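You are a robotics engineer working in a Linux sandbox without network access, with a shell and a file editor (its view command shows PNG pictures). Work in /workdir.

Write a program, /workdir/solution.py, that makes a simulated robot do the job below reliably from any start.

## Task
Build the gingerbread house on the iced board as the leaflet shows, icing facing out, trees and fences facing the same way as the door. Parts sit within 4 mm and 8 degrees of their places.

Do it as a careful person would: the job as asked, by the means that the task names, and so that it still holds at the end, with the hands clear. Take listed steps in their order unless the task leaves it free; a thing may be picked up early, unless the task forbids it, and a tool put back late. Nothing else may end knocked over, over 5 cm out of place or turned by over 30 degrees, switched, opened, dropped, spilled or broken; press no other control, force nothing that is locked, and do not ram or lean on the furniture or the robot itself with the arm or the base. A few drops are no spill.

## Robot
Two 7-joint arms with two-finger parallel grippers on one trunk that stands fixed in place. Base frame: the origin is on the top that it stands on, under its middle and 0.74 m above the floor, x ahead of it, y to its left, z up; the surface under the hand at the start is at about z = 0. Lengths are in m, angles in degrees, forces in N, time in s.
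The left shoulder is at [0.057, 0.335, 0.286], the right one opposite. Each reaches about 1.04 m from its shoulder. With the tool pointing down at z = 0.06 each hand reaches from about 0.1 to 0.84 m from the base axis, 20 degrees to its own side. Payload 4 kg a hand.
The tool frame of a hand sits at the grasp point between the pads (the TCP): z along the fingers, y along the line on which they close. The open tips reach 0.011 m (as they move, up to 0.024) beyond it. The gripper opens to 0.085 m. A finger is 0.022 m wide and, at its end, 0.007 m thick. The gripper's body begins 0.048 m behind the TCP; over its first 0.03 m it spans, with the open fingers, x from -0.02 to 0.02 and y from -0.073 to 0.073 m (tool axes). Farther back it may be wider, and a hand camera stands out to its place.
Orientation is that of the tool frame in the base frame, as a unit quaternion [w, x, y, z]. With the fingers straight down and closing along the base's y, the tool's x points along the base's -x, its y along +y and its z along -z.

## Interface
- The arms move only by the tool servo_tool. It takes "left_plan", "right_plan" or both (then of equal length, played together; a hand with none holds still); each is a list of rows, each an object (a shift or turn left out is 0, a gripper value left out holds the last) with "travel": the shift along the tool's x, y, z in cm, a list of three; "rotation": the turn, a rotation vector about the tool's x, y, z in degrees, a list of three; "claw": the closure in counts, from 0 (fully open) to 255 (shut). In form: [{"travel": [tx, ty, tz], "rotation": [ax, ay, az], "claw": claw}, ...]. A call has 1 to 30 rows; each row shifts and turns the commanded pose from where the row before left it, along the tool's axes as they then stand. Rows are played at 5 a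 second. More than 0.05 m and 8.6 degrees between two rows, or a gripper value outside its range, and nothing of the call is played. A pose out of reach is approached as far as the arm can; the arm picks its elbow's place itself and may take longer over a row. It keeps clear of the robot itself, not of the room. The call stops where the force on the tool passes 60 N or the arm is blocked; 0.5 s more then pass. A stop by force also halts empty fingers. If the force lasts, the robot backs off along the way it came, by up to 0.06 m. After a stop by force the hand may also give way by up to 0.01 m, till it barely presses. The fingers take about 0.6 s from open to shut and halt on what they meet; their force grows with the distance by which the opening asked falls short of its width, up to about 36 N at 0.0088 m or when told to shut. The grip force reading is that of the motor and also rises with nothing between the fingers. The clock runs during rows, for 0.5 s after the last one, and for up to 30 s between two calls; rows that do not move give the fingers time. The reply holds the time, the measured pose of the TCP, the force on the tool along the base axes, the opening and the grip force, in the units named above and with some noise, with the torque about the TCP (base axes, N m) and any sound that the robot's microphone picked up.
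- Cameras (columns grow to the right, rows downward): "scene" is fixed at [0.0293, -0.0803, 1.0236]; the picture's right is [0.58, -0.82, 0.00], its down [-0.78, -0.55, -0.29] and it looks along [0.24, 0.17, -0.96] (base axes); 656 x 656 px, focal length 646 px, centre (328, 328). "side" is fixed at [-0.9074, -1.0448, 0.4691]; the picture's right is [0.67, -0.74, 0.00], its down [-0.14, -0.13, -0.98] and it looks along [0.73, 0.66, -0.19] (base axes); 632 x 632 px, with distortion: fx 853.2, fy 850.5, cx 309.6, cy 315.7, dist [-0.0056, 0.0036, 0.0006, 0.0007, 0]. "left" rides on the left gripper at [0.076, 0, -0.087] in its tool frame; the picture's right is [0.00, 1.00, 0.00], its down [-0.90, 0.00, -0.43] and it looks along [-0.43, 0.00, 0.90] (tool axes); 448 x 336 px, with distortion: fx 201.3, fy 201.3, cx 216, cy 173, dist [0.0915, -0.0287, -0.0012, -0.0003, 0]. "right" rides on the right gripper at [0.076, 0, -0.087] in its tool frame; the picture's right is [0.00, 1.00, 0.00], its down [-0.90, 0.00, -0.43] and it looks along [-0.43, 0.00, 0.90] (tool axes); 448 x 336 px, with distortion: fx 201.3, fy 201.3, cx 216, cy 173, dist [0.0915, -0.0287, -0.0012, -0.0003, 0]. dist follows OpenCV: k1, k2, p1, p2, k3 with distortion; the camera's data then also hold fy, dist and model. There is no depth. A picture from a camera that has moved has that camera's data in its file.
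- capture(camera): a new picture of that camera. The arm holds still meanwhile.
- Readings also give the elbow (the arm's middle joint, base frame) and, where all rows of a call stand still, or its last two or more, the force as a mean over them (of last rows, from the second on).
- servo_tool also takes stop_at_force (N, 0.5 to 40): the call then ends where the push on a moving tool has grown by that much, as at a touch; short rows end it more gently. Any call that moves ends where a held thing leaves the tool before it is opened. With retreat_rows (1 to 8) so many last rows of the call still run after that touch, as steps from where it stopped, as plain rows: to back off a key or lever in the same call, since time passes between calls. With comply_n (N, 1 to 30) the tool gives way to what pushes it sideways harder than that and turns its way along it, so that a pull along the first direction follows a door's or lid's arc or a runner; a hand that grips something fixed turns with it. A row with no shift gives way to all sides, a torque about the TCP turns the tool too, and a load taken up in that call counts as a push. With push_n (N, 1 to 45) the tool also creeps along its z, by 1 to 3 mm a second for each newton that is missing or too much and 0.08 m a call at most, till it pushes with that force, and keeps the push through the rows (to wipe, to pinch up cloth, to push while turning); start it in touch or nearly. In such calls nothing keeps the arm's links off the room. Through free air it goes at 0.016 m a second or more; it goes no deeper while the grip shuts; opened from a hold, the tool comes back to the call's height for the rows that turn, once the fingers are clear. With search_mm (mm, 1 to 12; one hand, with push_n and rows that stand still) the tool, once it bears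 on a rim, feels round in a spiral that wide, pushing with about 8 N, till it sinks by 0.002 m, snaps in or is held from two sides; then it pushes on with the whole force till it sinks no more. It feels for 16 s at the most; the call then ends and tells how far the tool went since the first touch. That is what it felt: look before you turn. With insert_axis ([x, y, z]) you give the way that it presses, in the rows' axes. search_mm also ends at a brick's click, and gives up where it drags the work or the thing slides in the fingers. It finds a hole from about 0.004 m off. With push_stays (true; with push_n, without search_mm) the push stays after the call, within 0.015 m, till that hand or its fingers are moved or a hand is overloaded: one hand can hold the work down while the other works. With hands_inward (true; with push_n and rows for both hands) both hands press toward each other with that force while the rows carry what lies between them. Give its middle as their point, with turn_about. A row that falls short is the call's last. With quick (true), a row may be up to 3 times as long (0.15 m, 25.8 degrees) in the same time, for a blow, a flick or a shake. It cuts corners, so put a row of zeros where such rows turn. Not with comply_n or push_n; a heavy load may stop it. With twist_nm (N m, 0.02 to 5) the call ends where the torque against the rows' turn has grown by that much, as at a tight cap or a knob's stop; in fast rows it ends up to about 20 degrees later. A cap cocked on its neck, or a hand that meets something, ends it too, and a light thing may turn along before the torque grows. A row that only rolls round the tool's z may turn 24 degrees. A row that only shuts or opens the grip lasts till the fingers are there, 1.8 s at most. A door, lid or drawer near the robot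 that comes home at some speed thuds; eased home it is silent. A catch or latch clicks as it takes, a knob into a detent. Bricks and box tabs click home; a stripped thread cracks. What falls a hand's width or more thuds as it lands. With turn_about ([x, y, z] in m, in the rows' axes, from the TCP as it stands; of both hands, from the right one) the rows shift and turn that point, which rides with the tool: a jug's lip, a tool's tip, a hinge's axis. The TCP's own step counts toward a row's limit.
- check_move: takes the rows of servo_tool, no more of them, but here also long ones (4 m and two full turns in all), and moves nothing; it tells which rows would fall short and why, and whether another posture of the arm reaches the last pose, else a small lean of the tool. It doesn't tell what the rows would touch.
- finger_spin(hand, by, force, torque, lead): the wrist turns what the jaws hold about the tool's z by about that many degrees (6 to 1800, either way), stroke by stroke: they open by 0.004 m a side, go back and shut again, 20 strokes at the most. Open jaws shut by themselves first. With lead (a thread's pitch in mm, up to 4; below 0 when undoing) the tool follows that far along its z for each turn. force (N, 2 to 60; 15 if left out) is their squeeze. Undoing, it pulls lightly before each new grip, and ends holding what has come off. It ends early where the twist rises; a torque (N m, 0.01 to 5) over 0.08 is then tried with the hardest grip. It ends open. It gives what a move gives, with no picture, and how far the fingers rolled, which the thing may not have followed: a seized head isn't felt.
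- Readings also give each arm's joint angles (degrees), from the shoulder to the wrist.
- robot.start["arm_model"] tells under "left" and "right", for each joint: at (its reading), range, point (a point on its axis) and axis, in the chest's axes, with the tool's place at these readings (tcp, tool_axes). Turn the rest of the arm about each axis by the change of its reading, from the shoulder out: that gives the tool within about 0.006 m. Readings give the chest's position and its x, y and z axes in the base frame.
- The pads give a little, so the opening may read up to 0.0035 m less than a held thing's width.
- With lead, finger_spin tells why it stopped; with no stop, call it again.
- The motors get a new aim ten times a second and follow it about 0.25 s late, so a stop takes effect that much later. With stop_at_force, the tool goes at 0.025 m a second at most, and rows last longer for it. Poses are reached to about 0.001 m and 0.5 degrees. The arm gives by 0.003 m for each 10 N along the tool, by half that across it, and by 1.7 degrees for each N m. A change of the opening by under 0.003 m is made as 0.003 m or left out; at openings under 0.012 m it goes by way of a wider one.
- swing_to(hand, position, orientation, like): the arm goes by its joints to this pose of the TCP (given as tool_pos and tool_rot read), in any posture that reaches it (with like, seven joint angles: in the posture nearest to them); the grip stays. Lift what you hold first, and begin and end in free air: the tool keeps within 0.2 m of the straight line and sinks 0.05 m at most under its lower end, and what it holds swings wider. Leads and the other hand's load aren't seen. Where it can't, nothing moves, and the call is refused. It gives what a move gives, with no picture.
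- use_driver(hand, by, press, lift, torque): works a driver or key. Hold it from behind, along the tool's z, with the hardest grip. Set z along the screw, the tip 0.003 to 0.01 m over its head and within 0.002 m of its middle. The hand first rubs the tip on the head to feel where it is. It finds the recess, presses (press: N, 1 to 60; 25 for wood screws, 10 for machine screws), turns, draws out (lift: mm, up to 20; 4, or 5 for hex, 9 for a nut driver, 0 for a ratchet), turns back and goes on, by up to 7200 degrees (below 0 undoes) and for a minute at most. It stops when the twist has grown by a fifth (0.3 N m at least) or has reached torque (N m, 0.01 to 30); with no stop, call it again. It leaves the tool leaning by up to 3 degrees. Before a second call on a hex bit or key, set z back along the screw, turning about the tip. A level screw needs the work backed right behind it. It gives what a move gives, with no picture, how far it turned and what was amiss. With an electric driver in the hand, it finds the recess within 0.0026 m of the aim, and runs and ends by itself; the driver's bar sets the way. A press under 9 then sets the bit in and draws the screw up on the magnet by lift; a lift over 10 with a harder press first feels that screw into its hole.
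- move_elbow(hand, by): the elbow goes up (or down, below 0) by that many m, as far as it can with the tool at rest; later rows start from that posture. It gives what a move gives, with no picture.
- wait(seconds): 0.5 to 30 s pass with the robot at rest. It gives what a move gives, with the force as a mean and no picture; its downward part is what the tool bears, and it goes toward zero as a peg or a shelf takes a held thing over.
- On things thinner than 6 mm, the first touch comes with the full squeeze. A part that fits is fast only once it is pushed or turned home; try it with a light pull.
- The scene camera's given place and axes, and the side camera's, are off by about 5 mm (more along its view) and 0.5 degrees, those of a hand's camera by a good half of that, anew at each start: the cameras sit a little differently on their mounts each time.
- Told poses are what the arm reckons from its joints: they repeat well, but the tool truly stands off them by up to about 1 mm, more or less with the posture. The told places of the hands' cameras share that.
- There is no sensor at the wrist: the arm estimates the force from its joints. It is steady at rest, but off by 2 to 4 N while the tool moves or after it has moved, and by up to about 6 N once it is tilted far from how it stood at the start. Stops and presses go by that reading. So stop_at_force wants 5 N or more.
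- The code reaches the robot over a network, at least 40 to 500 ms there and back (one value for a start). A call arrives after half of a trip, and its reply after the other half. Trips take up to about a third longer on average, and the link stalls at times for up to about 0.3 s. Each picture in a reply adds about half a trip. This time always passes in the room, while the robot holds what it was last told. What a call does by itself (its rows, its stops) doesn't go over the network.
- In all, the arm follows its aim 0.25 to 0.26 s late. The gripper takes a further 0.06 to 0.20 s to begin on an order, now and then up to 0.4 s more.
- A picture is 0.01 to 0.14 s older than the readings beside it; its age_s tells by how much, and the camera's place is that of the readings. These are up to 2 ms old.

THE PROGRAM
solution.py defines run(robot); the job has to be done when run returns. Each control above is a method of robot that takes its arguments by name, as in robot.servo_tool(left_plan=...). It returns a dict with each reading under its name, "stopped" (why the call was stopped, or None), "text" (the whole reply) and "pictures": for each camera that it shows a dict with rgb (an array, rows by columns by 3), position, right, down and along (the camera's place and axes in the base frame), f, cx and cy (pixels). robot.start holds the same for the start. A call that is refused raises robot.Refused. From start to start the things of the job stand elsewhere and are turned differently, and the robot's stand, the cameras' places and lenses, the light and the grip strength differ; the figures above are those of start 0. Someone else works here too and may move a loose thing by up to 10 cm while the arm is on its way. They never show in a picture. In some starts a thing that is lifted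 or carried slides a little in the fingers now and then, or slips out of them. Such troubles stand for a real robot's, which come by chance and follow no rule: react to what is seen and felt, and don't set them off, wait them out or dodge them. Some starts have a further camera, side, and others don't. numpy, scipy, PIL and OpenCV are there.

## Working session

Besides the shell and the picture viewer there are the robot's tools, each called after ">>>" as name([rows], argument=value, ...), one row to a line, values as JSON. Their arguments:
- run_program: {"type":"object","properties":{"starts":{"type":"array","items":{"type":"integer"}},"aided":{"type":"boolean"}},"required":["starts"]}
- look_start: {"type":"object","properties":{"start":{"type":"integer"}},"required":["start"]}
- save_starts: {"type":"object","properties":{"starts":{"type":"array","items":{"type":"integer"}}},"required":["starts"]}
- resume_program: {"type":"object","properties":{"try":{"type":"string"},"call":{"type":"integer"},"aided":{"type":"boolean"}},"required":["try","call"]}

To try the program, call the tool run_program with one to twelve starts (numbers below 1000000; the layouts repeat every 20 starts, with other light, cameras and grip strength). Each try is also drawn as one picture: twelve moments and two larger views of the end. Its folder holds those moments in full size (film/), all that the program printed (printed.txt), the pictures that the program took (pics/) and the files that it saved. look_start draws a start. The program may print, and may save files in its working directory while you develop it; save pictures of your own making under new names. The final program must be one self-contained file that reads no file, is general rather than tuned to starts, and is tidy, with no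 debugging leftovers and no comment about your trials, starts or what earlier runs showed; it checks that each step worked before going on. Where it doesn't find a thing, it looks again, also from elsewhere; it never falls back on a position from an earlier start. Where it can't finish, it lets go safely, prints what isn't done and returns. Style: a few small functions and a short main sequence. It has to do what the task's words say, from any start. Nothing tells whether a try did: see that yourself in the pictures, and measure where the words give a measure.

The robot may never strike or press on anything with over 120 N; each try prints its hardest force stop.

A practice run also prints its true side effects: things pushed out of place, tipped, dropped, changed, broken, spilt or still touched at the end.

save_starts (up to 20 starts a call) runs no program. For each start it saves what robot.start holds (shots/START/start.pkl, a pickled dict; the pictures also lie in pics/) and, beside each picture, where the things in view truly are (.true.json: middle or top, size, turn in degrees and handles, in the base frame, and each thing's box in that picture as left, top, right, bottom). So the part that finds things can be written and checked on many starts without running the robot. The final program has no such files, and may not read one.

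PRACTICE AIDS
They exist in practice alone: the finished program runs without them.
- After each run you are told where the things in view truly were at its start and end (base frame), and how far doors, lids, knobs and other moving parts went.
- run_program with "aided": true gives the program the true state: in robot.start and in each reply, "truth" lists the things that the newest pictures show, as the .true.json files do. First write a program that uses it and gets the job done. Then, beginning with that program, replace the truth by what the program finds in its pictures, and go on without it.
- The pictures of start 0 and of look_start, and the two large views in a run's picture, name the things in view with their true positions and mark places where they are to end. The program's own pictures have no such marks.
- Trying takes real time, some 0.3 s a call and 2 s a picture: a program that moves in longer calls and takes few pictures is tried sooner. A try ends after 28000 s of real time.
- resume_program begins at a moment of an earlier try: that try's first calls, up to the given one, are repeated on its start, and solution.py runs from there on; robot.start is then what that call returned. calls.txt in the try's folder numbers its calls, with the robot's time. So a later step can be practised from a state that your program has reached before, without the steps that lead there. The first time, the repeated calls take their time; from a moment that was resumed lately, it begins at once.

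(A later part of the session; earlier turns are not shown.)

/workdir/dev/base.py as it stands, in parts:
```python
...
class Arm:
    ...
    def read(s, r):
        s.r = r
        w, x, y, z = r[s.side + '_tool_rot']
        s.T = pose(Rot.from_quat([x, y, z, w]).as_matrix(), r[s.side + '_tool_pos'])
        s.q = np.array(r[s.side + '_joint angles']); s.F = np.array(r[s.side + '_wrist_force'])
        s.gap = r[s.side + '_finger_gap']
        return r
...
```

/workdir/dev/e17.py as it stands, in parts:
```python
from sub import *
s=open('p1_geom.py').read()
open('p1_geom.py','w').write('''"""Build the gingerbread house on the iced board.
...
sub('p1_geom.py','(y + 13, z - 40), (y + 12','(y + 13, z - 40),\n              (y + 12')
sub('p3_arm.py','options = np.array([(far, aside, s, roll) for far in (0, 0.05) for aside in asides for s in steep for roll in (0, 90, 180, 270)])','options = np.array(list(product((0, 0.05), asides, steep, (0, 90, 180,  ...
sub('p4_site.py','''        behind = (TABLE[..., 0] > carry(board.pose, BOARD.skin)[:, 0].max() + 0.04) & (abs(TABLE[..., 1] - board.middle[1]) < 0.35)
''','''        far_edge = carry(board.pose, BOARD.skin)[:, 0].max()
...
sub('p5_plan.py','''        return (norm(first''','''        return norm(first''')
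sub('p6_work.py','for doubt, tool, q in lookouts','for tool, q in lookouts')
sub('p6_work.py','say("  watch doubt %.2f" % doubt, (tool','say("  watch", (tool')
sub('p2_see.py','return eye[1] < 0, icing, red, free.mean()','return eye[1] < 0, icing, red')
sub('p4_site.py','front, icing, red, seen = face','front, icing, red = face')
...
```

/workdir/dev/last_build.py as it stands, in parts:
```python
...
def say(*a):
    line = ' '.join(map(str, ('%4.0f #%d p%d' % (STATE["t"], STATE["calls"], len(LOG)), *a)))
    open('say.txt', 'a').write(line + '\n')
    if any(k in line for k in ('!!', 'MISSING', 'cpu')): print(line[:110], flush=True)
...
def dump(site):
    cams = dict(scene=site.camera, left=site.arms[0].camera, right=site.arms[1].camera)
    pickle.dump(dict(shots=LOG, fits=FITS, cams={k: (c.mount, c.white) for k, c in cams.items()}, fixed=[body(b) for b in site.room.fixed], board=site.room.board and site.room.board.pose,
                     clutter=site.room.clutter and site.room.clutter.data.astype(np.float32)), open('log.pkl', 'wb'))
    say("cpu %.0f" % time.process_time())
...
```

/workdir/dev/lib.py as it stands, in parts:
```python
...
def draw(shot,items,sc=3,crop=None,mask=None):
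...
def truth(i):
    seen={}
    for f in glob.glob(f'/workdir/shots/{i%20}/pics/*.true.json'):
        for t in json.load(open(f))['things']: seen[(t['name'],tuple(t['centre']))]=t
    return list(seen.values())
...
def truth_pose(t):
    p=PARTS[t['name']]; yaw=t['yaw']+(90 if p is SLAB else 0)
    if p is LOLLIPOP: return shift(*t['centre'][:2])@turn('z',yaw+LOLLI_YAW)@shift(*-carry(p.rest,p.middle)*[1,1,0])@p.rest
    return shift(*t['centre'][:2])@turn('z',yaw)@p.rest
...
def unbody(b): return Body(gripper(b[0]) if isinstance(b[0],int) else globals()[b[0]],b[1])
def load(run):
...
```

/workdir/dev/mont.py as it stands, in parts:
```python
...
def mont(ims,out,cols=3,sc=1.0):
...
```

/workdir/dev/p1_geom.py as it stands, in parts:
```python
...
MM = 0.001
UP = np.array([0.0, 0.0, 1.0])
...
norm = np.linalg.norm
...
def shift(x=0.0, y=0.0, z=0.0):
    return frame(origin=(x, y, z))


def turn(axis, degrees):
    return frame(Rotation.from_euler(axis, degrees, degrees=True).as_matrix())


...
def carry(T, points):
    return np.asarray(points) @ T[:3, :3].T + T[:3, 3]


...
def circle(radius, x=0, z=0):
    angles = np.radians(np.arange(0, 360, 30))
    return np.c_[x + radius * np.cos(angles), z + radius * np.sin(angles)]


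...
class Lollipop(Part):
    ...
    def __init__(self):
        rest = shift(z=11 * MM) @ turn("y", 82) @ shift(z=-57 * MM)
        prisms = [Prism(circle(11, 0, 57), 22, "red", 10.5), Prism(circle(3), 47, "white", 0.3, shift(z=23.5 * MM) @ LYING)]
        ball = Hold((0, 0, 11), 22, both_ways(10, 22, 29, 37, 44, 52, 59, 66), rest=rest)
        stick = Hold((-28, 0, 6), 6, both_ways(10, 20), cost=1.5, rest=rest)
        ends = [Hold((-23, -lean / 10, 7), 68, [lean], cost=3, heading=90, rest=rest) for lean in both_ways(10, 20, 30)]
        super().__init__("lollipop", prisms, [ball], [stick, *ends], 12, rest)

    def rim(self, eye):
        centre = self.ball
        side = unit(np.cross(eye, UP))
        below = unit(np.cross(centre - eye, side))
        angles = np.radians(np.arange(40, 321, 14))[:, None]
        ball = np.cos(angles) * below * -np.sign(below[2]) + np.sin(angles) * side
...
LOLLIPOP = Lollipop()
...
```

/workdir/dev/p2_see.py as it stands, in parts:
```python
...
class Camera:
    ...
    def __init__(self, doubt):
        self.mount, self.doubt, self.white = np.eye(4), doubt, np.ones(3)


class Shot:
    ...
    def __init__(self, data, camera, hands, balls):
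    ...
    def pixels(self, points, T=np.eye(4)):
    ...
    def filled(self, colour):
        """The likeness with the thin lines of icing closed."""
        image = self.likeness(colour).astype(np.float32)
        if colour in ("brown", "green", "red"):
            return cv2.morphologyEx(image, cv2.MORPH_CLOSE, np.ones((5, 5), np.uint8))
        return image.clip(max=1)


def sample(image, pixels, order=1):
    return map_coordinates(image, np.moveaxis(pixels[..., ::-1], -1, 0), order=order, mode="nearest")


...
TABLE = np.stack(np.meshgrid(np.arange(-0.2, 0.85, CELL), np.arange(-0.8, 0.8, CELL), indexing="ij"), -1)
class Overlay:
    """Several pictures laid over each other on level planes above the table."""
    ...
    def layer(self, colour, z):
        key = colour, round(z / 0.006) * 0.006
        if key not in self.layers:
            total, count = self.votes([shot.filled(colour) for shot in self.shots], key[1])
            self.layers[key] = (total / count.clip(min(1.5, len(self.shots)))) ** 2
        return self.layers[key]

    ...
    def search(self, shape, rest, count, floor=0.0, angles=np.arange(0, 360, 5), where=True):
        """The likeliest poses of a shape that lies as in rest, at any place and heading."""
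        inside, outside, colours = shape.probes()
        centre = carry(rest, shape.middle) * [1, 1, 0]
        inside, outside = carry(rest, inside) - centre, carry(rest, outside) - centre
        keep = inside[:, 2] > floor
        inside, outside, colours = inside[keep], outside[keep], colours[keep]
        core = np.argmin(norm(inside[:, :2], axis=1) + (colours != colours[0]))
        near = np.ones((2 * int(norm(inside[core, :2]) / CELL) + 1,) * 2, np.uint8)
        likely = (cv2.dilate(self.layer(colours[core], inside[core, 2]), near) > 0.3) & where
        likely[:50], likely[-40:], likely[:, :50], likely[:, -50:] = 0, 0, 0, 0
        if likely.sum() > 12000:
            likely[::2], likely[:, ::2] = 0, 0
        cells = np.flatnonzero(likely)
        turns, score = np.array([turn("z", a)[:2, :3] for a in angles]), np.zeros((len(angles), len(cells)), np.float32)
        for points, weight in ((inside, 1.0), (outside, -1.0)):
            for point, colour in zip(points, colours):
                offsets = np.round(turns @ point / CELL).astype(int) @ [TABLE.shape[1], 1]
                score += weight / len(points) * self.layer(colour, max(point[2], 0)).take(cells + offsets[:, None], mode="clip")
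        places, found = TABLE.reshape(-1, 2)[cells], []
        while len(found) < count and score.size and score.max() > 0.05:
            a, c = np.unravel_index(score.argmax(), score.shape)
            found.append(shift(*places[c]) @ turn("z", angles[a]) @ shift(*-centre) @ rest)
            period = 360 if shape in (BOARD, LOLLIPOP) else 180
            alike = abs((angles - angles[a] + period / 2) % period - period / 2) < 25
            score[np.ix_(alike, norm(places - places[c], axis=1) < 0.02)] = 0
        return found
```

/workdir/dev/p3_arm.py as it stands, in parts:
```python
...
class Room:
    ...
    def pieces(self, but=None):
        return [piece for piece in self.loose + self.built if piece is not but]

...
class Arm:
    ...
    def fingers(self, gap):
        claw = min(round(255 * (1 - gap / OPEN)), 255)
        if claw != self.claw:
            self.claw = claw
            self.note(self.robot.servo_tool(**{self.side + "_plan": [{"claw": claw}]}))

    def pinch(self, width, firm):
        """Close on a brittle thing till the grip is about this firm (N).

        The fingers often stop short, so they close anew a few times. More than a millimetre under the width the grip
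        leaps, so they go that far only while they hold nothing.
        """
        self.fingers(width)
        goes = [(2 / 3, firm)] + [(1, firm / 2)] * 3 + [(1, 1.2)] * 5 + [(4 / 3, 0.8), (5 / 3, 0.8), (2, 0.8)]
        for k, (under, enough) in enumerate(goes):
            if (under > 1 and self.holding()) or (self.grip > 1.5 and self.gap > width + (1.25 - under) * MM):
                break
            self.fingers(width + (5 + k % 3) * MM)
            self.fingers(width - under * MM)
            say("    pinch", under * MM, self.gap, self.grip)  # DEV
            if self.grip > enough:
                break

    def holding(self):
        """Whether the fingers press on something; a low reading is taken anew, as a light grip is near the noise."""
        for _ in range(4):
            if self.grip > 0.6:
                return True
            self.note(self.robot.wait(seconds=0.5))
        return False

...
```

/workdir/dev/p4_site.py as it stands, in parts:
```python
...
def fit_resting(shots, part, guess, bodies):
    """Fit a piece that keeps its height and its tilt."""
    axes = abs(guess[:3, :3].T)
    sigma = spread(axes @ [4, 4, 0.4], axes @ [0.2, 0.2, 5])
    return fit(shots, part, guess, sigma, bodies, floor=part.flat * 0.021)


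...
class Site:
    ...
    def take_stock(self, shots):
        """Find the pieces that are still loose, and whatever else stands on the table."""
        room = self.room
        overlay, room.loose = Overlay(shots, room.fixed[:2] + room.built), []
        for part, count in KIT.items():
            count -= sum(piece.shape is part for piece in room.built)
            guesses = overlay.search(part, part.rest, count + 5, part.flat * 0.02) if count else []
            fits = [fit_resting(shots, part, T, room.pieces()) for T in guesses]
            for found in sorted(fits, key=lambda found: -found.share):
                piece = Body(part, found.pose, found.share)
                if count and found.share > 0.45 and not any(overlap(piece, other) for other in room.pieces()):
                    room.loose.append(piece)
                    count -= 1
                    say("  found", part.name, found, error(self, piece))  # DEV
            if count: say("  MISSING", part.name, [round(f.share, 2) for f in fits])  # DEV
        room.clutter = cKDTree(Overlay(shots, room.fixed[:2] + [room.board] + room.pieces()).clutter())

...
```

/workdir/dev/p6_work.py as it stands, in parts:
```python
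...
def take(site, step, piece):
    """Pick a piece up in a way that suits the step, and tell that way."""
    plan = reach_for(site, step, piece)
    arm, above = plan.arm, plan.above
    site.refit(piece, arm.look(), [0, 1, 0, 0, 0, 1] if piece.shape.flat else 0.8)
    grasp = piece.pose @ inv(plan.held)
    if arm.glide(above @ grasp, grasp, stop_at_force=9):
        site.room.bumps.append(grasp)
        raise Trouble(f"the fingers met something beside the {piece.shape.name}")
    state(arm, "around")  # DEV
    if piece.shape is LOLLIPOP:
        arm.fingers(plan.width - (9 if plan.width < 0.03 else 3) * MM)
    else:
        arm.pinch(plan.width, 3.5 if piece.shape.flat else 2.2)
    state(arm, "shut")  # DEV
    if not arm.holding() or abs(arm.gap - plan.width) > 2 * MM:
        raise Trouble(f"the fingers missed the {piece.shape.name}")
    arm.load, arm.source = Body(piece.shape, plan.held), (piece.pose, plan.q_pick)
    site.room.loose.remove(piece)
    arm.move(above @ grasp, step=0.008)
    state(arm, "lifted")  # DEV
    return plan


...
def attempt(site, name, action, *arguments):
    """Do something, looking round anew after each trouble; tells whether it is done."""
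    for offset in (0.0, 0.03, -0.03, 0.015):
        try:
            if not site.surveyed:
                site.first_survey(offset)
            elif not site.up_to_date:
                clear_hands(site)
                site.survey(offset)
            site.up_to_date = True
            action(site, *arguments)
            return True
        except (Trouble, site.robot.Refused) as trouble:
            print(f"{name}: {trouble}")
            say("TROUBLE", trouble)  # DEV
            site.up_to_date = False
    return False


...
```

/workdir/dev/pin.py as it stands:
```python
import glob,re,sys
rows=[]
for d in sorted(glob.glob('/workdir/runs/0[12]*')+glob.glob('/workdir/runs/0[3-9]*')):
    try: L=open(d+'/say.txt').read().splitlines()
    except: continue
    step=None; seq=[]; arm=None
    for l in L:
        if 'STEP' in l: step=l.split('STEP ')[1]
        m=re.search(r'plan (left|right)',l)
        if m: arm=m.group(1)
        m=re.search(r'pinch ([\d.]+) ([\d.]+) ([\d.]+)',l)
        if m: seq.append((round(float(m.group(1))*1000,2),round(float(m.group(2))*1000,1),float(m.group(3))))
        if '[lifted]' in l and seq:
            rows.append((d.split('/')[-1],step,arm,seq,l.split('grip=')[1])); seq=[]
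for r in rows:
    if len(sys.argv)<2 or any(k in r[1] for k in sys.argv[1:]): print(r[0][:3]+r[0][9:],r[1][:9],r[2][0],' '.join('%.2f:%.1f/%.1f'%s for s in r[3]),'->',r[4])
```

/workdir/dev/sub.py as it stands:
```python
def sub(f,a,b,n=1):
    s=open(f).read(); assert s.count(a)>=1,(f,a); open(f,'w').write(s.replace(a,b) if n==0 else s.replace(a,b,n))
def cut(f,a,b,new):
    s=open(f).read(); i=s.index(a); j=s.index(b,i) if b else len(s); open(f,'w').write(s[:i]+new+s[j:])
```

>>> run_program(starts=[41,42,44,46,48,49,50,51], aided=true)

```text
start 41: the program ran to its end; ended at 1465 s after 674 calls; force stops 0; side effects: none; picture: runs/033_start41/film.png
truly, at the start (base frame, m): iced board middle [0.239, -0.138, 0.009], turned -88.0 degrees; door gable middle [0.371, 0.052, 0.059], turned -94.0 degrees; window gable middle [0.381, 0.192, 0.059], turned -94.0 degrees; gingerbread wall middle [0.321, 0.196, 0.038], turned -94.0 degrees; biscuit tree middle [0.289, -0.318, 0.041], turned -85.0 degrees; biscuit fence middle [0.232, -0.352, 0.025], turned -85.0 degrees; gingerbread wall middle [0.311, 0.056, 0.038], turned -94.0 degrees; biscuit tree middle [0.296, -0.394, 0.041], turned -85.0 degrees; biscuit fence middle [0.241, -0.451, 0.025], turned -85.0 degrees; red lollipop middle [0.393, -0.328, 0.008], turned -68.0 degrees; roof slab middle [0.056, 0.182, 0.012], turned -15.0 degrees; roof slab middle [0.184, 0.031, 0.012], turned -77.0 degrees; biscuit chimney middle [0.404, -0.4, 0.019], turned -86.0 degrees; gingerbread leaflet middle [0.529, -0.13, 0.133], turned -90.0 degrees; chilled dough log middle [0.315, -0.55, 0.04], turned -90.0 degrees; biscuit rack middle [0.267, -0.399, 0.009], turned -85.0 degrees
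truly, at the end (base frame, m): iced board middle [0.239, -0.138, 0.009], turned -88.0 degrees; door gable middle [0.228, -0.138, 0.059], turned -88.0 degrees; window gable middle [0.319, -0.135, 0.059], turned 92.0 degrees; gingerbread wall middle [0.275, -0.178, 0.038], turned 2.0 degrees; biscuit tree middle [0.185, -0.073, 0.041], turned -88.0 degrees; biscuit fence middle [0.144, -0.088, 0.025], turned -88.0 degrees; gingerbread wall middle [0.273, -0.095, 0.038], turned -178.0 degrees; biscuit tree middle [0.188, -0.205, 0.041], turned -88.0 degrees; biscuit fence middle [0.146, -0.192, 0.025], turned -88.0 degrees; red lollipop middle [0.187, -0.165, 0.04], turned 47.0 degrees; roof slab middle [0.276, -0.171, 0.098], turned 92.0 degrees; roof slab middle [0.273, -0.102, 0.098], turned -88.0 degrees; biscuit chimney middle [0.274, -0.136, 0.128], turned -88.0 degrees; piston rod middle [0.175, -0.64, 0.05], turned -90.0 degrees; star disc middle [0.175, -0.568, 0.033], turned -90.0 degrees; clear barrel middle [0.315, -0.64, 0.05], turned -90.0 degrees
1464 #674 p160 cpu 364
The house is built.

start 42: the program ran to its end; ended at 1538 s after 768 calls; force stops 0; side effects: none; picture: runs/033_start42/film.png
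truly, at the start (base frame, m): iced board middle [0.228, -0.131, 0.009], turned -97.0 degrees; door gable middle [0.353, 0.076, 0.059], turned -96.0 degrees; window gable middle [0.367, 0.216, 0.059], turned -96.0 degrees; gingerbread wall middle [0.307, 0.222, 0.038], turned -96.0 degrees; biscuit tree middle [0.297, -0.314, 0.041], turned -102.0 degrees; biscuit fence middle [0.233, -0.33, 0.025], turned -102.0 degrees; gingerbread wall middle [0.293, 0.082, 0.038], turned -96.0 degrees; biscuit tree middle [0.282, -0.389, 0.041], turned -102.0 degrees; biscuit fence middle [0.213, -0.428, 0.025], turned -102.0 degrees; red lollipop middle [0.429, -0.382, 0.008], turned 82.0 degrees; roof slab middle [0.157, 0.186, 0.012], turned -88.0 degrees; roof slab middle [0.169, 0.042, 0.012], turned -83.0 degrees; biscuit chimney middle [0.056, -0.204, 0.019], turned 21.0 degrees; gingerbread leaflet middle [0.519, -0.117, 0.133], turned -92.0 degrees; chilled dough log middle [0.315, -0.55, 0.04], turned -90.0 degrees; clear barrel middle [0.315, -0.64, 0.05], turned -90.0 degrees
truly, at the end (base frame, m): iced board middle [0.228, -0.131, 0.009], turned -97.0 degrees; door gable middle [0.218, -0.129, 0.059], turned -97.0 degrees; window gable middle [0.308, -0.142, 0.059], turned 83.0 degrees; gingerbread wall middle [0.257, -0.177, 0.038], turned -7.0 degrees; biscuit tree middle [0.185, -0.059, 0.041], turned -97.0 degrees; biscuit fence middle [0.142, -0.067, 0.025], turned -97.0 degrees; gingerbread wall middle [0.268, -0.094, 0.038], turned 173.0 degrees; biscuit tree middle [0.168, -0.19, 0.041], turned -97.0 degrees; biscuit fence middle [0.128, -0.17, 0.025], turned -97.0 degrees; red lollipop middle [0.173, -0.15, 0.04], turned 49.0 degrees; roof slab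 middle [0.259, -0.169, 0.098], turned -98.0 degrees; roof slab middle [0.267, -0.101, 0.098], turned -98.0 degrees; biscuit chimney middle [0.263, -0.135, 0.128], turned 82.0 degrees; piston rod middle [0.175, -0.64, 0.05], turned -90.0 degrees; star disc middle [0.175, -0.568, 0.033], turned -90.0 degrees; clear barrel middle [0.315, -0.64, 0.05], turned -90.0 degrees
  98 #44 p18   MISSING lollipop [np.float64(0.13), np.float64(0.1), np.float64(0.21), np.float64(0.11), np.flo
lollipop: no lollipop is to be found
 956 #500 p132   MISSING lollipop [np.float64(0.18), np.float64(0.11), np.float64(0.16), np.float64(0.13), np.
lollipop: no lollipop is to be found
lollipop: no hand can take the lollipop
1538 #768 p204 cpu 510
The house is built.

start 44: the program ran to its end; ended at 1497 s after 665 calls; force stops 0; side effects: none; picture: runs/033_start44/film.png
truly, at the start (base frame, m): iced board middle [0.391, -0.034, 0.009], turned -85.0 degrees; door gable middle [0.404, 0.188, 0.059], turned -90.0 degrees; window gable middle [0.403, 0.328, 0.059], turned -90.0 degrees; gingerbread wall middle [0.343, 0.328, 0.038], turned -90.0 degrees; biscuit tree middle [0.381, -0.214, 0.041], turned -85.0 degrees; biscuit fence middle [0.324, -0.247, 0.025], turned -85.0 degrees; gingerbread wall middle [0.344, 0.188, 0.038], turned -90.0 degrees; biscuit tree middle [0.387, -0.289, 0.041], turned -85.0 degrees; biscuit fence middle [0.332, -0.346, 0.025], turned -85.0 degrees; red lollipop middle [0.513, -0.325, 0.008], turned 113.0 degrees; roof slab middle [0.242, 0.359, 0.012], turned -156.0 degrees; roof slab middle [0.23, 0.174, 0.012], turned 136.0 degrees; biscuit chimney middle [0.183, -0.325, 0.019], turned 82.0 degrees; gingerbread leaflet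 middle [0.629, -0.03, 0.133], turned -90.0 degrees; biscuit rack middle [0.374, 0.258, 0.009], turned -90.0 degrees; biscuit rack middle [0.358, -0.294, 0.009], turned -85.0 degrees
truly, at the end (base frame, m): iced board middle [0.391, -0.034, 0.009], turned -85.0 degrees; door gable middle [0.381, -0.035, 0.059], turned -85.0 degrees; window gable middle [0.471, -0.027, 0.059], turned 95.0 degrees; gingerbread wall middle [0.43, -0.073, 0.038], turned 5.0 degrees; biscuit tree middle [0.334, 0.026, 0.041], turned -85.0 degrees; biscuit fence middle [0.293, 0.009, 0.025], turned -85.0 degrees; biscuit tree middle [0.345, -0.104, 0.041], turned -85.0 degrees; biscuit fence middle [0.302, -0.094, 0.025], turned -85.0 degrees; red lollipop middle [0.342, -0.065, 0.04], turned 71.0 degrees; roof slab middle [0.43, -0.065, 0.098], turned -85.0 degrees; roof slab middle [0.423, 0.003, 0.098], turned 95.0 degrees; biscuit chimney middle [0.426, -0.031, 0.128], turned 95.0 degrees; piston rod middle [0.275, -0.54, 0.05], turned -90.0 degrees; star disc middle [0.275, -0.468, 0.033], turned -90.0 degrees; parts holder middle [0.275, -0.5, 0.016], turned -90.0 degrees; clear barrel middle [0.415, -0.54, 0.05], turned -90.0 degrees
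1497 #665 p162 cpu 236
The house is built.

start 46: the program ran to its end; ended at 1554 s after 766 calls; force stops 0; side effects: none; picture: runs/033_start46/film.png
truly, at the start (base frame, m): iced board middle [0.4, -0.019, 0.009], turned -88.0 degrees; door gable middle [0.468, 0.196, 0.059], turned -94.0 degrees; window gable middle [0.478, 0.336, 0.059], turned -94.0 degrees; gingerbread wall middle [0.418, 0.34, 0.038], turned -94.0 degrees; biscuit tree middle [0.39, -0.171, 0.041], turned -83.0 degrees; biscuit fence middle [0.334, -0.206, 0.025], turned -83.0 degrees; gingerbread wall middle [0.408, 0.2, 0.038], turned -94.0 degrees; biscuit tree middle [0.4, -0.246, 0.041], turned -83.0 degrees; biscuit fence middle [0.347, -0.305, 0.025], turned -83.0 degrees; red lollipop middle [0.515, -0.367, 0.008], turned -70.0 degrees; roof slab middle [0.208, 0.293, 0.012], turned 158.0 degrees; roof slab middle [0.275, 0.15, 0.012], turned -93.0 degrees; biscuit chimney middle [0.224, -0.209, 0.019], turned 50.0 degrees; gingerbread leaflet middle [0.628, 0.01, 0.133], turned -90.0 degrees; biscuit rack middle [0.37, -0.252, 0.009], turned -83.0 degrees; biscuit rack middle [0.443, 0.268, 0.009], turned -94.0 degrees
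truly, at the end (base frame, m): iced board middle [0.4, -0.019, 0.009], turned -88.0 degrees; door gable middle [0.39, -0.019, 0.059], turned -88.0 degrees; window gable middle [0.48, -0.017, 0.059], turned 92.0 degrees; biscuit tree middle [0.346, 0.045, 0.041], turned -88.0 degrees; biscuit fence middle [0.305, 0.03, 0.025], turned -88.0 degrees; gingerbread wall middle [0.433, 0.024, 0.038], turned -178.0 degrees; biscuit tree middle [0.351, -0.087, 0.041], turned -88.0 degrees; biscuit fence middle [0.308, -0.073, 0.025], turned -88.0 degrees; red lollipop middle [0.349, -0.047, 0.04], turned 78.0 degrees; roof slab middle [0.437, -0.052, 0.098], turned 92.0 degrees; roof slab middle [0.434, 0.016, 0.098], turned -88.0 degrees; biscuit chimney middle [0.435, -0.018, 0.128], turned 92.0 degrees; piston rod middle [0.275, -0.54, 0.05], turned -90.0 degrees; star disc middle [0.275, -0.468, 0.033], turned -90.0 degrees; parts holder middle [0.275, -0.5, 0.016], turned -90.0 degrees; clear barrel middle [0.415, -0.54, 0.05], turned -90.0 degrees
left roof slab: the roof slab is not where it was
 631 #310 p86   MISSING lollipop [np.float64(0.17), np.float64(0.21), np.float64(0.21), np.float64(0.26), np.f
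lollipop: no lollipop is to be found
1554 #766 p199 cpu 226
The house is built.

start 48: the program ran to its end; ended at 1303 s after 671 calls; force stops 0; side effects: none; picture: runs/033_start48/film.png
truly, at the start (base frame, m): iced board middle [0.362, -0.119, 0.009], turned -89.0 degrees; door gable middle [0.464, 0.089, 0.059], turned -91.0 degrees; window gable middle [0.466, 0.229, 0.059], turned -91.0 degrees; gingerbread wall middle [0.406, 0.23, 0.038], turned -91.0 degrees; biscuit tree middle [0.415, -0.282, 0.041], turned -90.0 degrees; biscuit fence middle [0.355, -0.31, 0.025], turned -90.0 degrees; gingerbread wall middle [0.404, 0.09, 0.038], turned -91.0 degrees; biscuit tree middle [0.415, -0.358, 0.041], turned -90.0 degrees; biscuit fence middle [0.355, -0.41, 0.025], turned -90.0 degrees; red lollipop middle [0.195, -0.311, 0.008], turned -103.0 degrees; roof slab middle [0.185, 0.227, 0.012], turned -18.0 degrees; roof slab middle [0.134, 0.051, 0.012], turned 63.0 degrees; biscuit chimney middle [0.484, -0.28, 0.019], turned -174.0 degrees; biscuit rack middle [0.435, 0.16, 0.009], turned -91.0 degrees; gingerbread leaflet middle [0.617, -0.173, 0.133], turned -91.0 degrees; biscuit rack middle [0.385, -0.36, 0.009], turned -90.0 degrees
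truly, at the end (base frame, m): iced board middle [0.362, -0.119, 0.009], turned -89.0 degrees; door gable middle [0.352, -0.12, 0.059], turned -89.0 degrees; window gable middle [0.443, -0.117, 0.059], turned 91.0 degrees; gingerbread wall middle [0.399, -0.16, 0.038], turned 2.0 degrees; biscuit tree middle [0.309, -0.055, 0.041], turned -88.0 degrees; biscuit fence middle [0.266, -0.069, 0.025], turned -89.0 degrees; gingerbread wall middle [0.397, -0.077, 0.038], turned -179.0 degrees; biscuit tree middle [0.311, -0.187, 0.041], turned -89.0 degrees; biscuit fence middle [0.269, -0.173, 0.025], turned -89.0 degrees; red lollipop middle [0.31, -0.146, 0.04], turned 77.0 degrees; roof slab middle [0.398, -0.153, 0.098], turned 91.0 degrees; roof slab middle [0.396, -0.084, 0.098], turned 91.0 degrees; biscuit chimney middle [0.397, -0.118, 0.128], turned 91.0 degrees; piston rod middle [0.275, -0.64, 0.05], turned -90.0 degrees; star disc middle [0.275, -0.568, 0.033], turned -90.0 degrees; parts holder middle [0.275, -0.6, 0.016], turned -90.0 degrees
left fence: no hand can get a close look
1303 #671 p177 cpu 274
The house is built.

start 49: the program ran to its end; ended at 1293 s after 608 calls; force stops 0; side effects: none; picture: runs/033_start49/film.png
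truly, at the start (base frame, m): iced board middle [0.387, -0.13, 0.009], turned -91.0 degrees; door gable middle [0.483, 0.085, 0.059], turned -89.0 degrees; window gable middle [0.479, 0.225, 0.059], turned -89.0 degrees; gingerbread wall middle [0.419, 0.223, 0.038], turned -89.0 degrees; biscuit tree middle [0.472, -0.303, 0.041], turned -91.0 degrees; biscuit fence middle [0.412, -0.33, 0.025], turned -91.0 degrees; gingerbread wall middle [0.423, 0.083, 0.038], turned -89.0 degrees; biscuit tree middle [0.471, -0.379, 0.041], turned -91.0 degrees; biscuit fence middle [0.411, -0.43, 0.025], turned -91.0 degrees; red lollipop middle [0.196, -0.16, 0.008], turned -175.0 degrees; roof slab middle [0.183, 0.214, 0.012], turned 135.0 degrees; roof slab middle [0.244, 0.025, 0.012], turned -83.0 degrees; biscuit chimney middle [0.128, -0.181, 0.019], turned 90.0 degrees; biscuit rack middle [0.441, -0.38, 0.009], turned -91.0 degrees; gingerbread leaflet middle [0.629, -0.13, 0.133], turned -90.0 degrees; biscuit rack middle [0.451, 0.154, 0.009], turned -89.0 degrees
truly, at the end (base frame, m): iced board middle [0.387, -0.13, 0.009], turned -91.0 degrees; door gable middle [0.376, -0.13, 0.059], turned -91.0 degrees; window gable middle [0.467, -0.131, 0.059], turned 89.0 degrees; gingerbread wall middle [0.421, -0.172, 0.038], turned -1.0 degrees; biscuit tree middle [0.336, -0.064, 0.041], turned -91.0 degrees; biscuit fence middle [0.293, -0.077, 0.025], turned -91.0 degrees; gingerbread wall middle [0.422, -0.089, 0.038], turned 179.0 degrees; biscuit tree middle [0.334, -0.195, 0.041], turned -91.0 degrees; biscuit fence middle [0.292, -0.181, 0.025], turned -91.0 degrees; red lollipop middle [0.335, -0.156, 0.04], turned 46.0 degrees; roof slab middle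 [0.421, -0.165, 0.098], turned -91.0 degrees; roof slab middle [0.421, -0.096, 0.098], turned -91.0 degrees; biscuit chimney middle [0.422, -0.13, 0.128], turned 89.0 degrees; piston rod middle [0.275, -0.64, 0.05], turned -90.0 degrees; star disc middle [0.275, -0.568, 0.033], turned -90.0 degrees; parts holder middle [0.275, -0.6, 0.016], turned -90.0 degrees
1293 #608 p156 cpu 151
The house is built.

start 50: the program ran to its end; ended at 1580 s after 740 calls; force stops 0; side effects: gin fence1 broken; picture: runs/033_start50/film.png
truly, at the start (base frame, m): iced board middle [0.404, 0.02, 0.009], turned -90.0 degrees; door gable middle [0.453, 0.205, 0.059], turned -91.0 degrees; window gable middle [0.456, 0.345, 0.059], turned -91.0 degrees; gingerbread wall middle [0.396, 0.347, 0.038], turned -91.0 degrees; biscuit tree middle [0.405, -0.136, 0.041], turned -104.0 degrees; biscuit fence middle [0.34, -0.148, 0.025], turned -104.0 degrees; gingerbread wall middle [0.393, 0.207, 0.038], turned -91.0 degrees; biscuit tree middle [0.386, -0.209, 0.041], turned -104.0 degrees; biscuit fence middle [0.315, -0.245, 0.025], turned -104.0 degrees; red lollipop middle [0.349, -0.359, 0.008], turned -11.0 degrees; roof slab middle [0.226, 0.352, 0.012], turned -136.0 degrees; roof slab middle [0.134, 0.179, 0.012], turned -106.0 degrees; biscuit chimney middle [0.475, -0.339, 0.019], turned 5.0 degrees; chilled dough log middle [0.415, -0.4, 0.04], turned -90.0 degrees; biscuit rack middle [0.424, 0.276, 0.009], turned -91.0 degrees; clear barrel middle [0.415, -0.49, 0.05], turned -90.0 degrees
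truly, at the end (base frame, m): iced board middle [0.404, 0.02, 0.009], turned -90.0 degrees; door gable middle [0.393, 0.02, 0.059], turned -90.0 degrees; window gable middle [0.484, 0.019, 0.059], turned 89.0 degrees; gingerbread wall middle [0.438, -0.021, 0.038], turned 0.0 degrees; biscuit tree middle [0.352, 0.085, 0.041], turned -90.0 degrees; biscuit fence middle [0.31, 0.073, 0.025], turned -90.0 degrees; gingerbread wall middle [0.439, 0.062, 0.038], turned 180.0 degrees; biscuit tree middle [0.352, -0.046, 0.041], turned -90.0 degrees; biscuit fence middle [-8.45, 7.9, -60.721], turned -103.0 degrees; red lollipop middle [0.352, -0.006, 0.04], turned 61.0 degrees; roof slab middle [0.439, -0.015, 0.098], turned -91.0 degrees; roof slab middle [0.439, 0.054, 0.098], turned 89.0 degrees; biscuit chimney middle [0.439, 0.02, 0.128], turned 89.0 degrees; piston rod middle [0.275, -0.49, 0.05], turned -90.0 degrees; white piston middle [0.275, -0.73, 0.014], turned -90.0 degrees; press foot middle [0.365, -0.62, 0.013], turned -90.0 degrees
1256 #578 p143   !! left None ['heard: crash']
right fence: the fingers missed the fence
1404 #655 p158   MISSING fence [np.float64(0.0), np.float64(0.0), np.float64(0.0), np.float64(0.0), np.float64
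right fence: no right fence is to be found
1491 #697 p173   MISSING fence []
right fence: no right fence is to be found
1571 #737 p188   MISSING fence [np.float64(0.0), np.float64(0.0), np.float64(0.0), np.float64(0.0), np.float64
right fence: no right fence is to be found
1580 #740 p188 cpu 218
Not done: right fence

start 51: the program ran to its end; ended at 1188 s after 599 calls; force stops 0; side effects: none; picture: runs/033_start51/film.png
truly, at the start (base frame, m): iced board middle [0.335, 0.025, 0.009], turned -94.0 degrees; door gable middle [0.446, 0.223, 0.059], turned -99.0 degrees; window gable middle [0.468, 0.362, 0.059], turned -99.0 degrees; gingerbread wall middle [0.409, 0.371, 0.038], turned -99.0 degrees; biscuit tree middle [0.329, -0.149, 0.041], turned -87.0 degrees; biscuit fence middle [0.271, -0.181, 0.025], turned -87.0 degrees; gingerbread wall middle [0.387, 0.233, 0.038], turned -99.0 degrees; biscuit tree middle [0.333, -0.225, 0.041], turned -87.0 degrees; biscuit fence middle [0.277, -0.281, 0.025], turned -87.0 degrees; red lollipop middle [0.421, -0.211, 0.008], turned -136.0 degrees; roof slab middle [0.26, 0.366, 0.012], turned 78.0 degrees; roof slab middle [0.238, 0.244, 0.012], turned -113.0 degrees; biscuit chimney middle [0.103, -0.048, 0.019], turned -30.0 degrees; biscuit rack middle [0.428, 0.297, 0.009], turned -99.0 degrees; gingerbread leaflet middle [0.616, 0.04, 0.133], turned -91.0 degrees; biscuit rack middle [0.304, -0.229, 0.009], turned -87.0 degrees
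truly, at the end (base frame, m): iced board middle [0.335, 0.025, 0.009], turned -94.0 degrees; door gable middle [0.325, 0.026, 0.059], turned -94.0 degrees; window gable middle [0.415, 0.019, 0.059], turned 86.0 degrees; gingerbread wall middle [0.368, -0.019, 0.038], turned -4.0 degrees; biscuit tree middle [0.287, 0.094, 0.041], turned -94.0 degrees; biscuit fence middle [0.244, 0.084, 0.025], turned -94.0 degrees; gingerbread wall middle [0.372, 0.064, 0.038], turned 176.0 degrees; biscuit tree middle [0.278, -0.038, 0.041], turned -94.0 degrees; biscuit fence middle [0.237, -0.02, 0.025], turned -94.0 degrees; red lollipop middle [0.281, 0.003, 0.04], turned 57.0 degrees; roof slab middle [0.367, -0.012, 0.098], turned -94.0 degrees; roof slab middle [0.372, 0.057, 0.098], turned -94.0 degrees; biscuit chimney middle [0.369, 0.023, 0.128], turned -94.0 degrees; piston rod middle [0.275, -0.49, 0.05], turned -90.0 degrees; white piston middle [0.275, -0.73, 0.014], turned -90.0 degrees; press foot middle [0.365, -0.62, 0.013], turned -90.0 degrees
1188 #599 p156 cpu 176
The house is built.
```

```bash
cd /workdir/runs; awk '/STEP right fence/{f=1} f' 033_start50/say.txt | head -14 | cut -c1-175; python ../dev/pin.py | grep '^03350'; for r in 033_start42 033_start46; do grep 'lollipop' $r/say.txt | grep 'found\|MISSING\|TROUBLE\|plan\|refit' | cut -c1-150; done; awk '/STEP left fence/{f=1} f' 033_start48/say.txt | grep -v found | head -8 | cut -c1-170; for d in 033*; do grep TRUE $d/say.txt | tail -1 | grep -o '\(lo\|ch\)\[[^]]*\]/[0-9]*' | tr '\n' ' '; grep 'over lolli' $d/say.txt | tail -1 | grep -o 'tilt.*'; done
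```

```text
1193 #556 p141 STEP right fence
1208 #563 p142   refit fence [ 1.1 -0.6  0. ] ypr [-0.6 -0.  -0. ] 50/55 err [1.6 0.6 0.2] tilt 0
1208 #563 p142   face False icing 0.81 red 0.00
1208 #563 p142   plan left cost 7.7 tilt 0 [ 0.   0.  46.9] ypr [  0.   0. 180.] [66. 55.  1. 60. -1. 65. 38.] [ 59.  35.   3. 100.   2.  48.  32.]
1247 #572 p143   refit fence [-1.1 -0.   0. ] ypr [ 0.9 -0.  -0. ] 52/65 err [1.1 1.3 0.2] tilt 0
1250 #573 p143     [around] [-0.6 -0.   0.7] ypr [-0.1 -0.2 -0.1] F=[-1.3, -1.8, 1.3] gap=22.7 grip=0.1
1254 #576 p143     pinch 0.0006666666666666666 0.0072 0.1
1256 #578 p143   !! left None ['heard: crash']
1256 #578 p143     pinch 0.001 0.0061 0.0
1259 #580 p143     pinch 0.001 0.0061 0.2
1261 #582 p143     pinch 0.001 0.0061 0.1
1264 #584 p143     pinch 0.001 0.0061 0.1
1266 #586 p143     pinch 0.001 0.0064 0.0
1268 #588 p143     pinch 0.001 0.0067 0.0
03350 door gabl l 0.67:6.7/2.1 1.00:6.7/2.3 -> 2.6
03350 window ga l 0.67:6.7/4.0 -> 3.4
03350 left wall r 0.67:6.7/2.1 1.00:6.7/3.0 -> 1.9
03350 right wal l 0.67:6.7/2.1 1.00:6.7/2.5 -> 2.8
03350 left roof r 0.67:65.9/0.1 1.00:65.9/1.7 -> 1.9
03350 right roo r 0.67:65.9/0.2 1.00:65.9/2.2 -> 1.6
03350 chimney r 0.67:32.0/2.1 1.00:32.0/2.4 -> 2.6
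03350 left tree r 0.67:7.2/0.1 1.00:6.7/0.6 1.00:6.7/2.0 -> 1.8
03350 right tre l 0.67:6.7/3.0 1.00:6.7/3.1 -> 3.6
03350 left fenc l 0.67:6.7/2.7 1.00:6.7/2.6 -> 2.8
  98 #44 p18   MISSING lollipop [np.float64(0.13), np.float64(0.1), np.float64(0.21), np.float64(0.11), np.float64(0.11), np.float64(0.21)]
 857 #456 p117 TROUBLE no lollipop is to be found
 956 #500 p132   MISSING lollipop [np.float64(0.18), np.float64(0.11), np.float64(0.16), np.float64(0.13), np.float64(0.34), np.float64(0.18)]
 956 #500 p132 TROUBLE no lollipop is to be found
1033 #541 p147   found lollipop [ 396.2 -377.5    6.6] ypr [-4.9 82.1  2.4] 331/390 err [0.4 0.2 3.2] tilt 82
1044 #544 p148   refit lollipop [-0.2  0.2 -1.1] ypr [-0.  -0.   0.2] 66/66 err [-0.7  0.5  3.3] tilt 82
1044 #544 p148 TROUBLE no hand can take the lollipop
1145 #586 p163   found lollipop [ 395.6 -377.5    6.3] ypr [-4.9 82.1  2.3] 362/416 err [-0.1  0.3  3. ] tilt 82
1156 #589 p164   refit lollipop [-0.1  0.5 -0.3] ypr [-0.  -0.   0.2] 66/66 err [-0.3  0.7  3. ] tilt 82
1201 #594 p165   refit lollipop [-0.4  0.3  0. ] ypr [-0.   0.   0.9] 65/66 err [-0.3  0.3  3.4] tilt 82
1240 #612 p166   refit lollipop [-0.2 -1.8  0.3] ypr [ 0.  -0.  -0.9] 66/66 err [-0.2 -1.   2.9] tilt 82
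1265 #617 p167   refit lollipop [0.1 0.1 2.5] ypr [-0.  -0.  -0.4] 66/66 err [ 2.1 -0.   3. ] tilt 82
  90 #50 p18   found lollipop [ 547.5 -355.4    4.3] ypr [-155.1   82.2    5.3] 437/452 err [0.8 0.3 0.9] tilt 82
 631 #310 p86   MISSING lollipop [np.float64(0.17), np.float64(0.21), np.float64(0.21), np.float64(0.26), np.float64(0.18), np.float64(0.19)]
1032 #523 p134 TROUBLE no lollipop is to be found
1137 #569 p149   found lollipop [ 547.5 -355.     4.3] ypr [-160.1   82.2    0.5] 338/341 err [0.9 0.8 0.9] tilt 82
1149 #572 p150   refit lollipop [-0.  -0.5 -0.3] ypr [ 0.   0.  -0.3] 66/66 err [1.1 1.2 0.8] tilt 82
1163 #577 p151   refit lollipop [ 0.4  0.4 -0.6] ypr [ 0.  -0.  -0.3] 66/66 err [1.7 0.7 0.3] tilt 82
1252 #615 p162   refit lollipop [ 0.3 -0.4 -0.1] ypr [-0. -0.  0.] 28/34 err [-0.  -0.6 -0.8] tilt 3
 981 #526 p135 STEP left fence
 991 #528 p135 TROUBLE no hand can get a close look
1094 #569 p150 board [ 361.3 -119.5   17.4] ypr [-88.5  -0.   -0.2] 1852/1852
1106 #572 p151   refit fence [ 0.   0.8 -0. ] ypr [-0.1 -0.  -0. ] 48/54 err [-0.8  0.   0. ] tilt 0
1106 #572 p151   face False icing 0.83 red 0.00
1106 #572 p151   plan right cost 9.5 tilt 0 [12.   0.  46.9] ypr [-180.    0. -180.] [-12.  23. -16. 131.  13.  28.  75.] [ 30.  23. -21. 130.  11.  25.  32.]
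1131 #577 p152   refit fence [0.6 0.3 0. ] ypr [-1.2 -0.  -0. ] 40/42 err [ 0.3 -0.6  0.1] tilt 0
1133 #578 p152     [around] [0.5 0.2 0.2] ypr [-0.1  0.1  0. ] F=[0.9, -0.8, 2.2] gap=22.8 grip=0.0
ch[0 1 0]/0 lo[-1  1  0]/0 tilt 0
ch[0 0 0]/0 lo[0 0 0]/0 tilt 0
ch[0 0 0]/0 lo[ 1 -1  0]/0 tilt 0
ch[0 0 0]/0 lo[0 0 0]/0 tilt 0
ch[0 0 0]/0 lo[0 0 0]/0 tilt 0
ch[0 1 0]/0 lo[ 0 -1  0]/0 tilt 0
ch[0 0 0]/1 lo[0 0 0]/0 ch[-1  0  0]/0 lo[0 0 0]/0 tilt 0
```

```bash
cd /workdir/dev; cat > t37.py <<'E'
exec(open('lib.py').read())
import sys
def load_some(run,idx):
    D=pickle.load(open(f'/workdir/runs/{run}/log.pkl','rb')); D['shots']=[D['shots'][i] for i in idx]; D['fits']=[]; pickle.dump(D,open('/tmp/log.pkl','wb'))
    _g=glob.glob; glob.glob=lambda p:['/tmp/log.pkl'] if 'log.pkl' in p else _g(p)
    D,S=load('x'); glob.glob=_g; return D,S
CASES=[('033_start42',range(3,18),(.3962,-.3775,-4.9)),('033_start42',range(117,132),(.3962,-.3775,-4.9)),('033_start46',range(71,86),(.5475,-.3554,-157)),('029_start34',range(3,18),None)]
if __name__=='__main__':
  ims=[]
  for run,idx,p in CASES:
    D,S=load_some(run,idx); fixed=[unbody(b) for b in D['fixed']]
    if p is None: T=truth_pose([t for t in truth(14) if 'lolli' in t['name']][0])
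    else: T=shift(p[0],p[1])@turn('z',p[2])@shift(*-carry(LOLLIPOP.rest,np.zeros(3))*[1,1,0])@LOLLIPOP.rest
    o=Overlay(S,fixed[:2]); ball=carry(T,LOLLIPOP.ball); out=[]; row=[]
    for k,(s,c) in enumerate(zip(S,o.clear)):
        px=s.pixels(ball[None])
        if sample(c,px,0)[0]>0:
            out.append('%d:%.1f'%(k,sample(s.filled('red'),px)[0])); row.append(draw(s,[(LOLLIPOP,T)],2,90))
    f=fit_resting(S,LOLLIPOP,T,[]); L=o.layer('red',.012); i,j=np.unravel_index(norm(TABLE-ball[:2],axis=2).argmin(),L.shape)
    print(run,ball,out,'layer %.2f'%L[i,j],'fit %d/%d'%(f.met,f.due),[(carry(g,LOLLIPOP.ball)[:2]*1000).round().tolist() for g in o.search(LOLLIPOP,LOLLIPOP.rest,6)])
    ims+=(row+[np.zeros((180,180,3),np.uint8)]*7)[:7]
  mont(ims,'/workdir/v/a.png',7)
E
python t37.py
```

```text
033_start42 [ 0.45 -0.38  0.01] ['0:1.0', '3:1.0', '10:1.0', '12:1.0', '13:1.0'] layer 1.00 fit 330/379 [[117.0, -150.0], [107.0, -226.0], [125.0, -94.0], [113.0, -184.0], [117.0, -126.0], [129.0, -42.0]]
033_start42 [ 0.45 -0.38  0.01] ['0:1.0', '1:1.0', '2:1.0', '9:1.0', '11:1.0', '12:1.0', '14:1.0'] layer 1.00 fit 404/462 [[125.0, -88.0], [117.0, -144.0], [107.0, -220.0], [131.0, -208.0], [113.0, -184.0], [129.0, -36.0]]
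033_start46 [ 0.5  -0.38  0.01] ['1:0.0', '9:1.0', '11:1.0', '12:1.0', '14:1.0'] layer 0.64 fit 266/315 [[298.0, -39.0], [295.0, 63.0], [298.0, -106.0], [538.0, -577.0], [295.0, -7.0], [290.0, 17.0]]
029_start34 [ 0.08 -0.15  0.01] ['0:1.0', '1:1.0', '11:1.0'] layer 1.00 fit 247/266 [[481.0, -172.0], [481.0, -102.0], [481.0, -148.0], [215.0, -52.0], [481.0, -126.0], [481.0, -196.0]]
```

View /workdir/v/a.png

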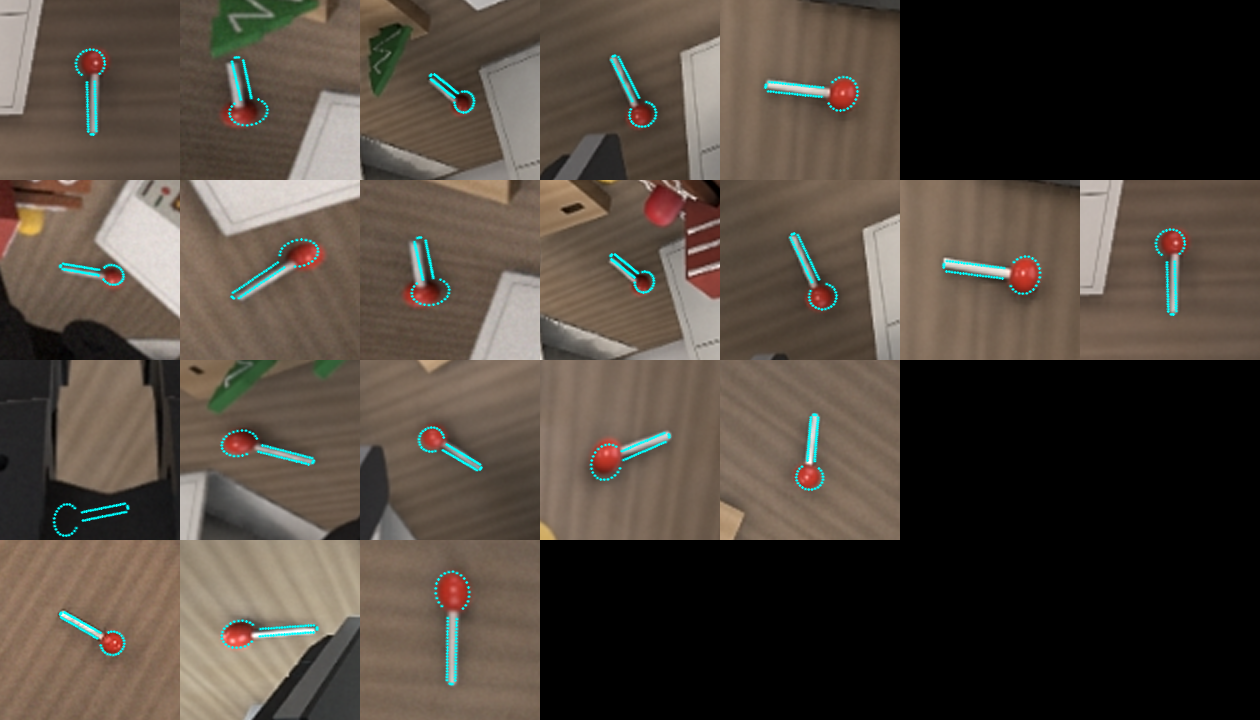

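```bash
cd /workdir/dev; cat > e18.py <<'E'
from sub import *
sub('p1_geom.py','''        super().__init__("lollipop", prisms, [ball], [stick, *ends], 12, rest)
''','''        super().__init__("lollipop", prisms, [ball], [stick, *ends], 12, rest)

    def probes(self):
        ring = np.insert(circle(MM), 0, 0, 1)
        stick, side = np.outer(np.linspace(4, 39, 8) * MM, UP), np.resize([(0, 9 * MM, 0), (0, -9 * MM, 0)], (8, 3))
        return np.r_[self.ball + 6 * ring, stick], np.r_[self.ball + 17 * ring, stick + side], np.repeat(["red", "white"], [12, 8])
''')
sub('p1_geom.py','''        return np.r_[self.ball + 6 * ring, stick], np.r_[self.ball + 17 * ring, stick + side], np.repeat(["red", "white"], [12, 8])
''','''        inside, outside = np.r_[self.ball + 6 * ring, stick], np.r_[self.ball + 17 * ring, stick + side]
        return inside, outside, np.repeat(["red", "white"], [len(ring), len(stick)])
''')
sub('p2_see.py','(colours != colours[0]))','(colours != shape.colour))')
cut('p3_arm.py','    def pinch(self, width, firm):','    def holding(self):','''    def pinch(self, width):
        """Close lightly on a brittle thing.

        The fingers often stop short, so they close anew till the grip will do. About a millimetre under the width
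        the grip leaps, so they go that far only as a last resort.
        """
        self.fingers(width)
        goes = [(2 / 3, enough) for enough in np.linspace(2.4, 1.2, 10)] + [(mm, 0.8) for mm in (1, 1, 1, 1, 4 / 3, 5 / 3, 2)]
        for k, (under, enough) in enumerate(goes):
            if self.grip > 1.5 and self.gap > width + 0.55 * MM:
                break
            self.fingers(width + (5 + k % 3) * MM)
            self.fingers(width - under * MM)
            say("    pinch", under * MM, self.gap, self.grip)  # DEV
            if self.grip > enough:
                break

''')
sub('p6_work.py','arm.pinch(plan.width, 3.5 if piece.shape.flat else 2.2)','arm.pinch(plan.width)')
sub('p6_work.py','for offset in (0.0, 0.03, -0.03, 0.015):','for offset in (0.0, 0.03, -0.03, 0.015, -0.015, 0.045):')
sub('p4_site.py','''        overlay, room.loose = Overlay(shots, room.fixed[:2] + room.built), []
''','''        overlay, former, room.loose = Overlay(shots, room.fixed[:2] + room.built), room.loose, []
''')
sub('p4_site.py','''            fits = [fit_resting(shots, part, T, room.pieces()) for T in guesses]
''','''            guesses += [piece.pose for piece in former if piece.shape is part]
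            fits = [fit_resting(shots, part, T, room.pieces()) for T in guesses]
''')
E
python e18.py; python t37.py
```

```text
033_start42 [ 0.45 -0.38  0.01] ['0:1.0', '3:1.0', '10:1.0', '12:1.0', '13:1.0'] layer 1.00 fit 330/379 [[453.0, -385.0], [169.0, 44.0], [158.0, 188.0], [170.0, 41.0], [169.0, 42.0], [157.0, 185.0]]
033_start42 [ 0.45 -0.38  0.01] ['0:1.0', '1:1.0', '2:1.0', '9:1.0', '11:1.0', '12:1.0', '14:1.0'] layer 1.00 fit 404/462 [[453.0, -385.0], [455.0, -386.0], [453.0, -385.0], [452.0, -384.0], [453.0, -387.0], [455.0, -387.0]]
033_start46 [ 0.5  -0.38  0.01] ['1:0.0', '9:1.0', '11:1.0', '12:1.0', '14:1.0'] layer 0.64 fit 266/315 [[208.0, 295.0], [210.0, 294.0], [209.0, 291.0], [207.0, 296.0], [209.0, 292.0], [207.0, 296.0]]
029_start34 [ 0.08 -0.15  0.01] ['0:1.0', '1:1.0', '11:1.0'] layer 1.00 fit 247/266 [[80.0, -152.0], [213.0, 365.0], [215.0, 369.0], [154.0, 218.0], [155.0, 215.0], [154.0, 216.0]]
```

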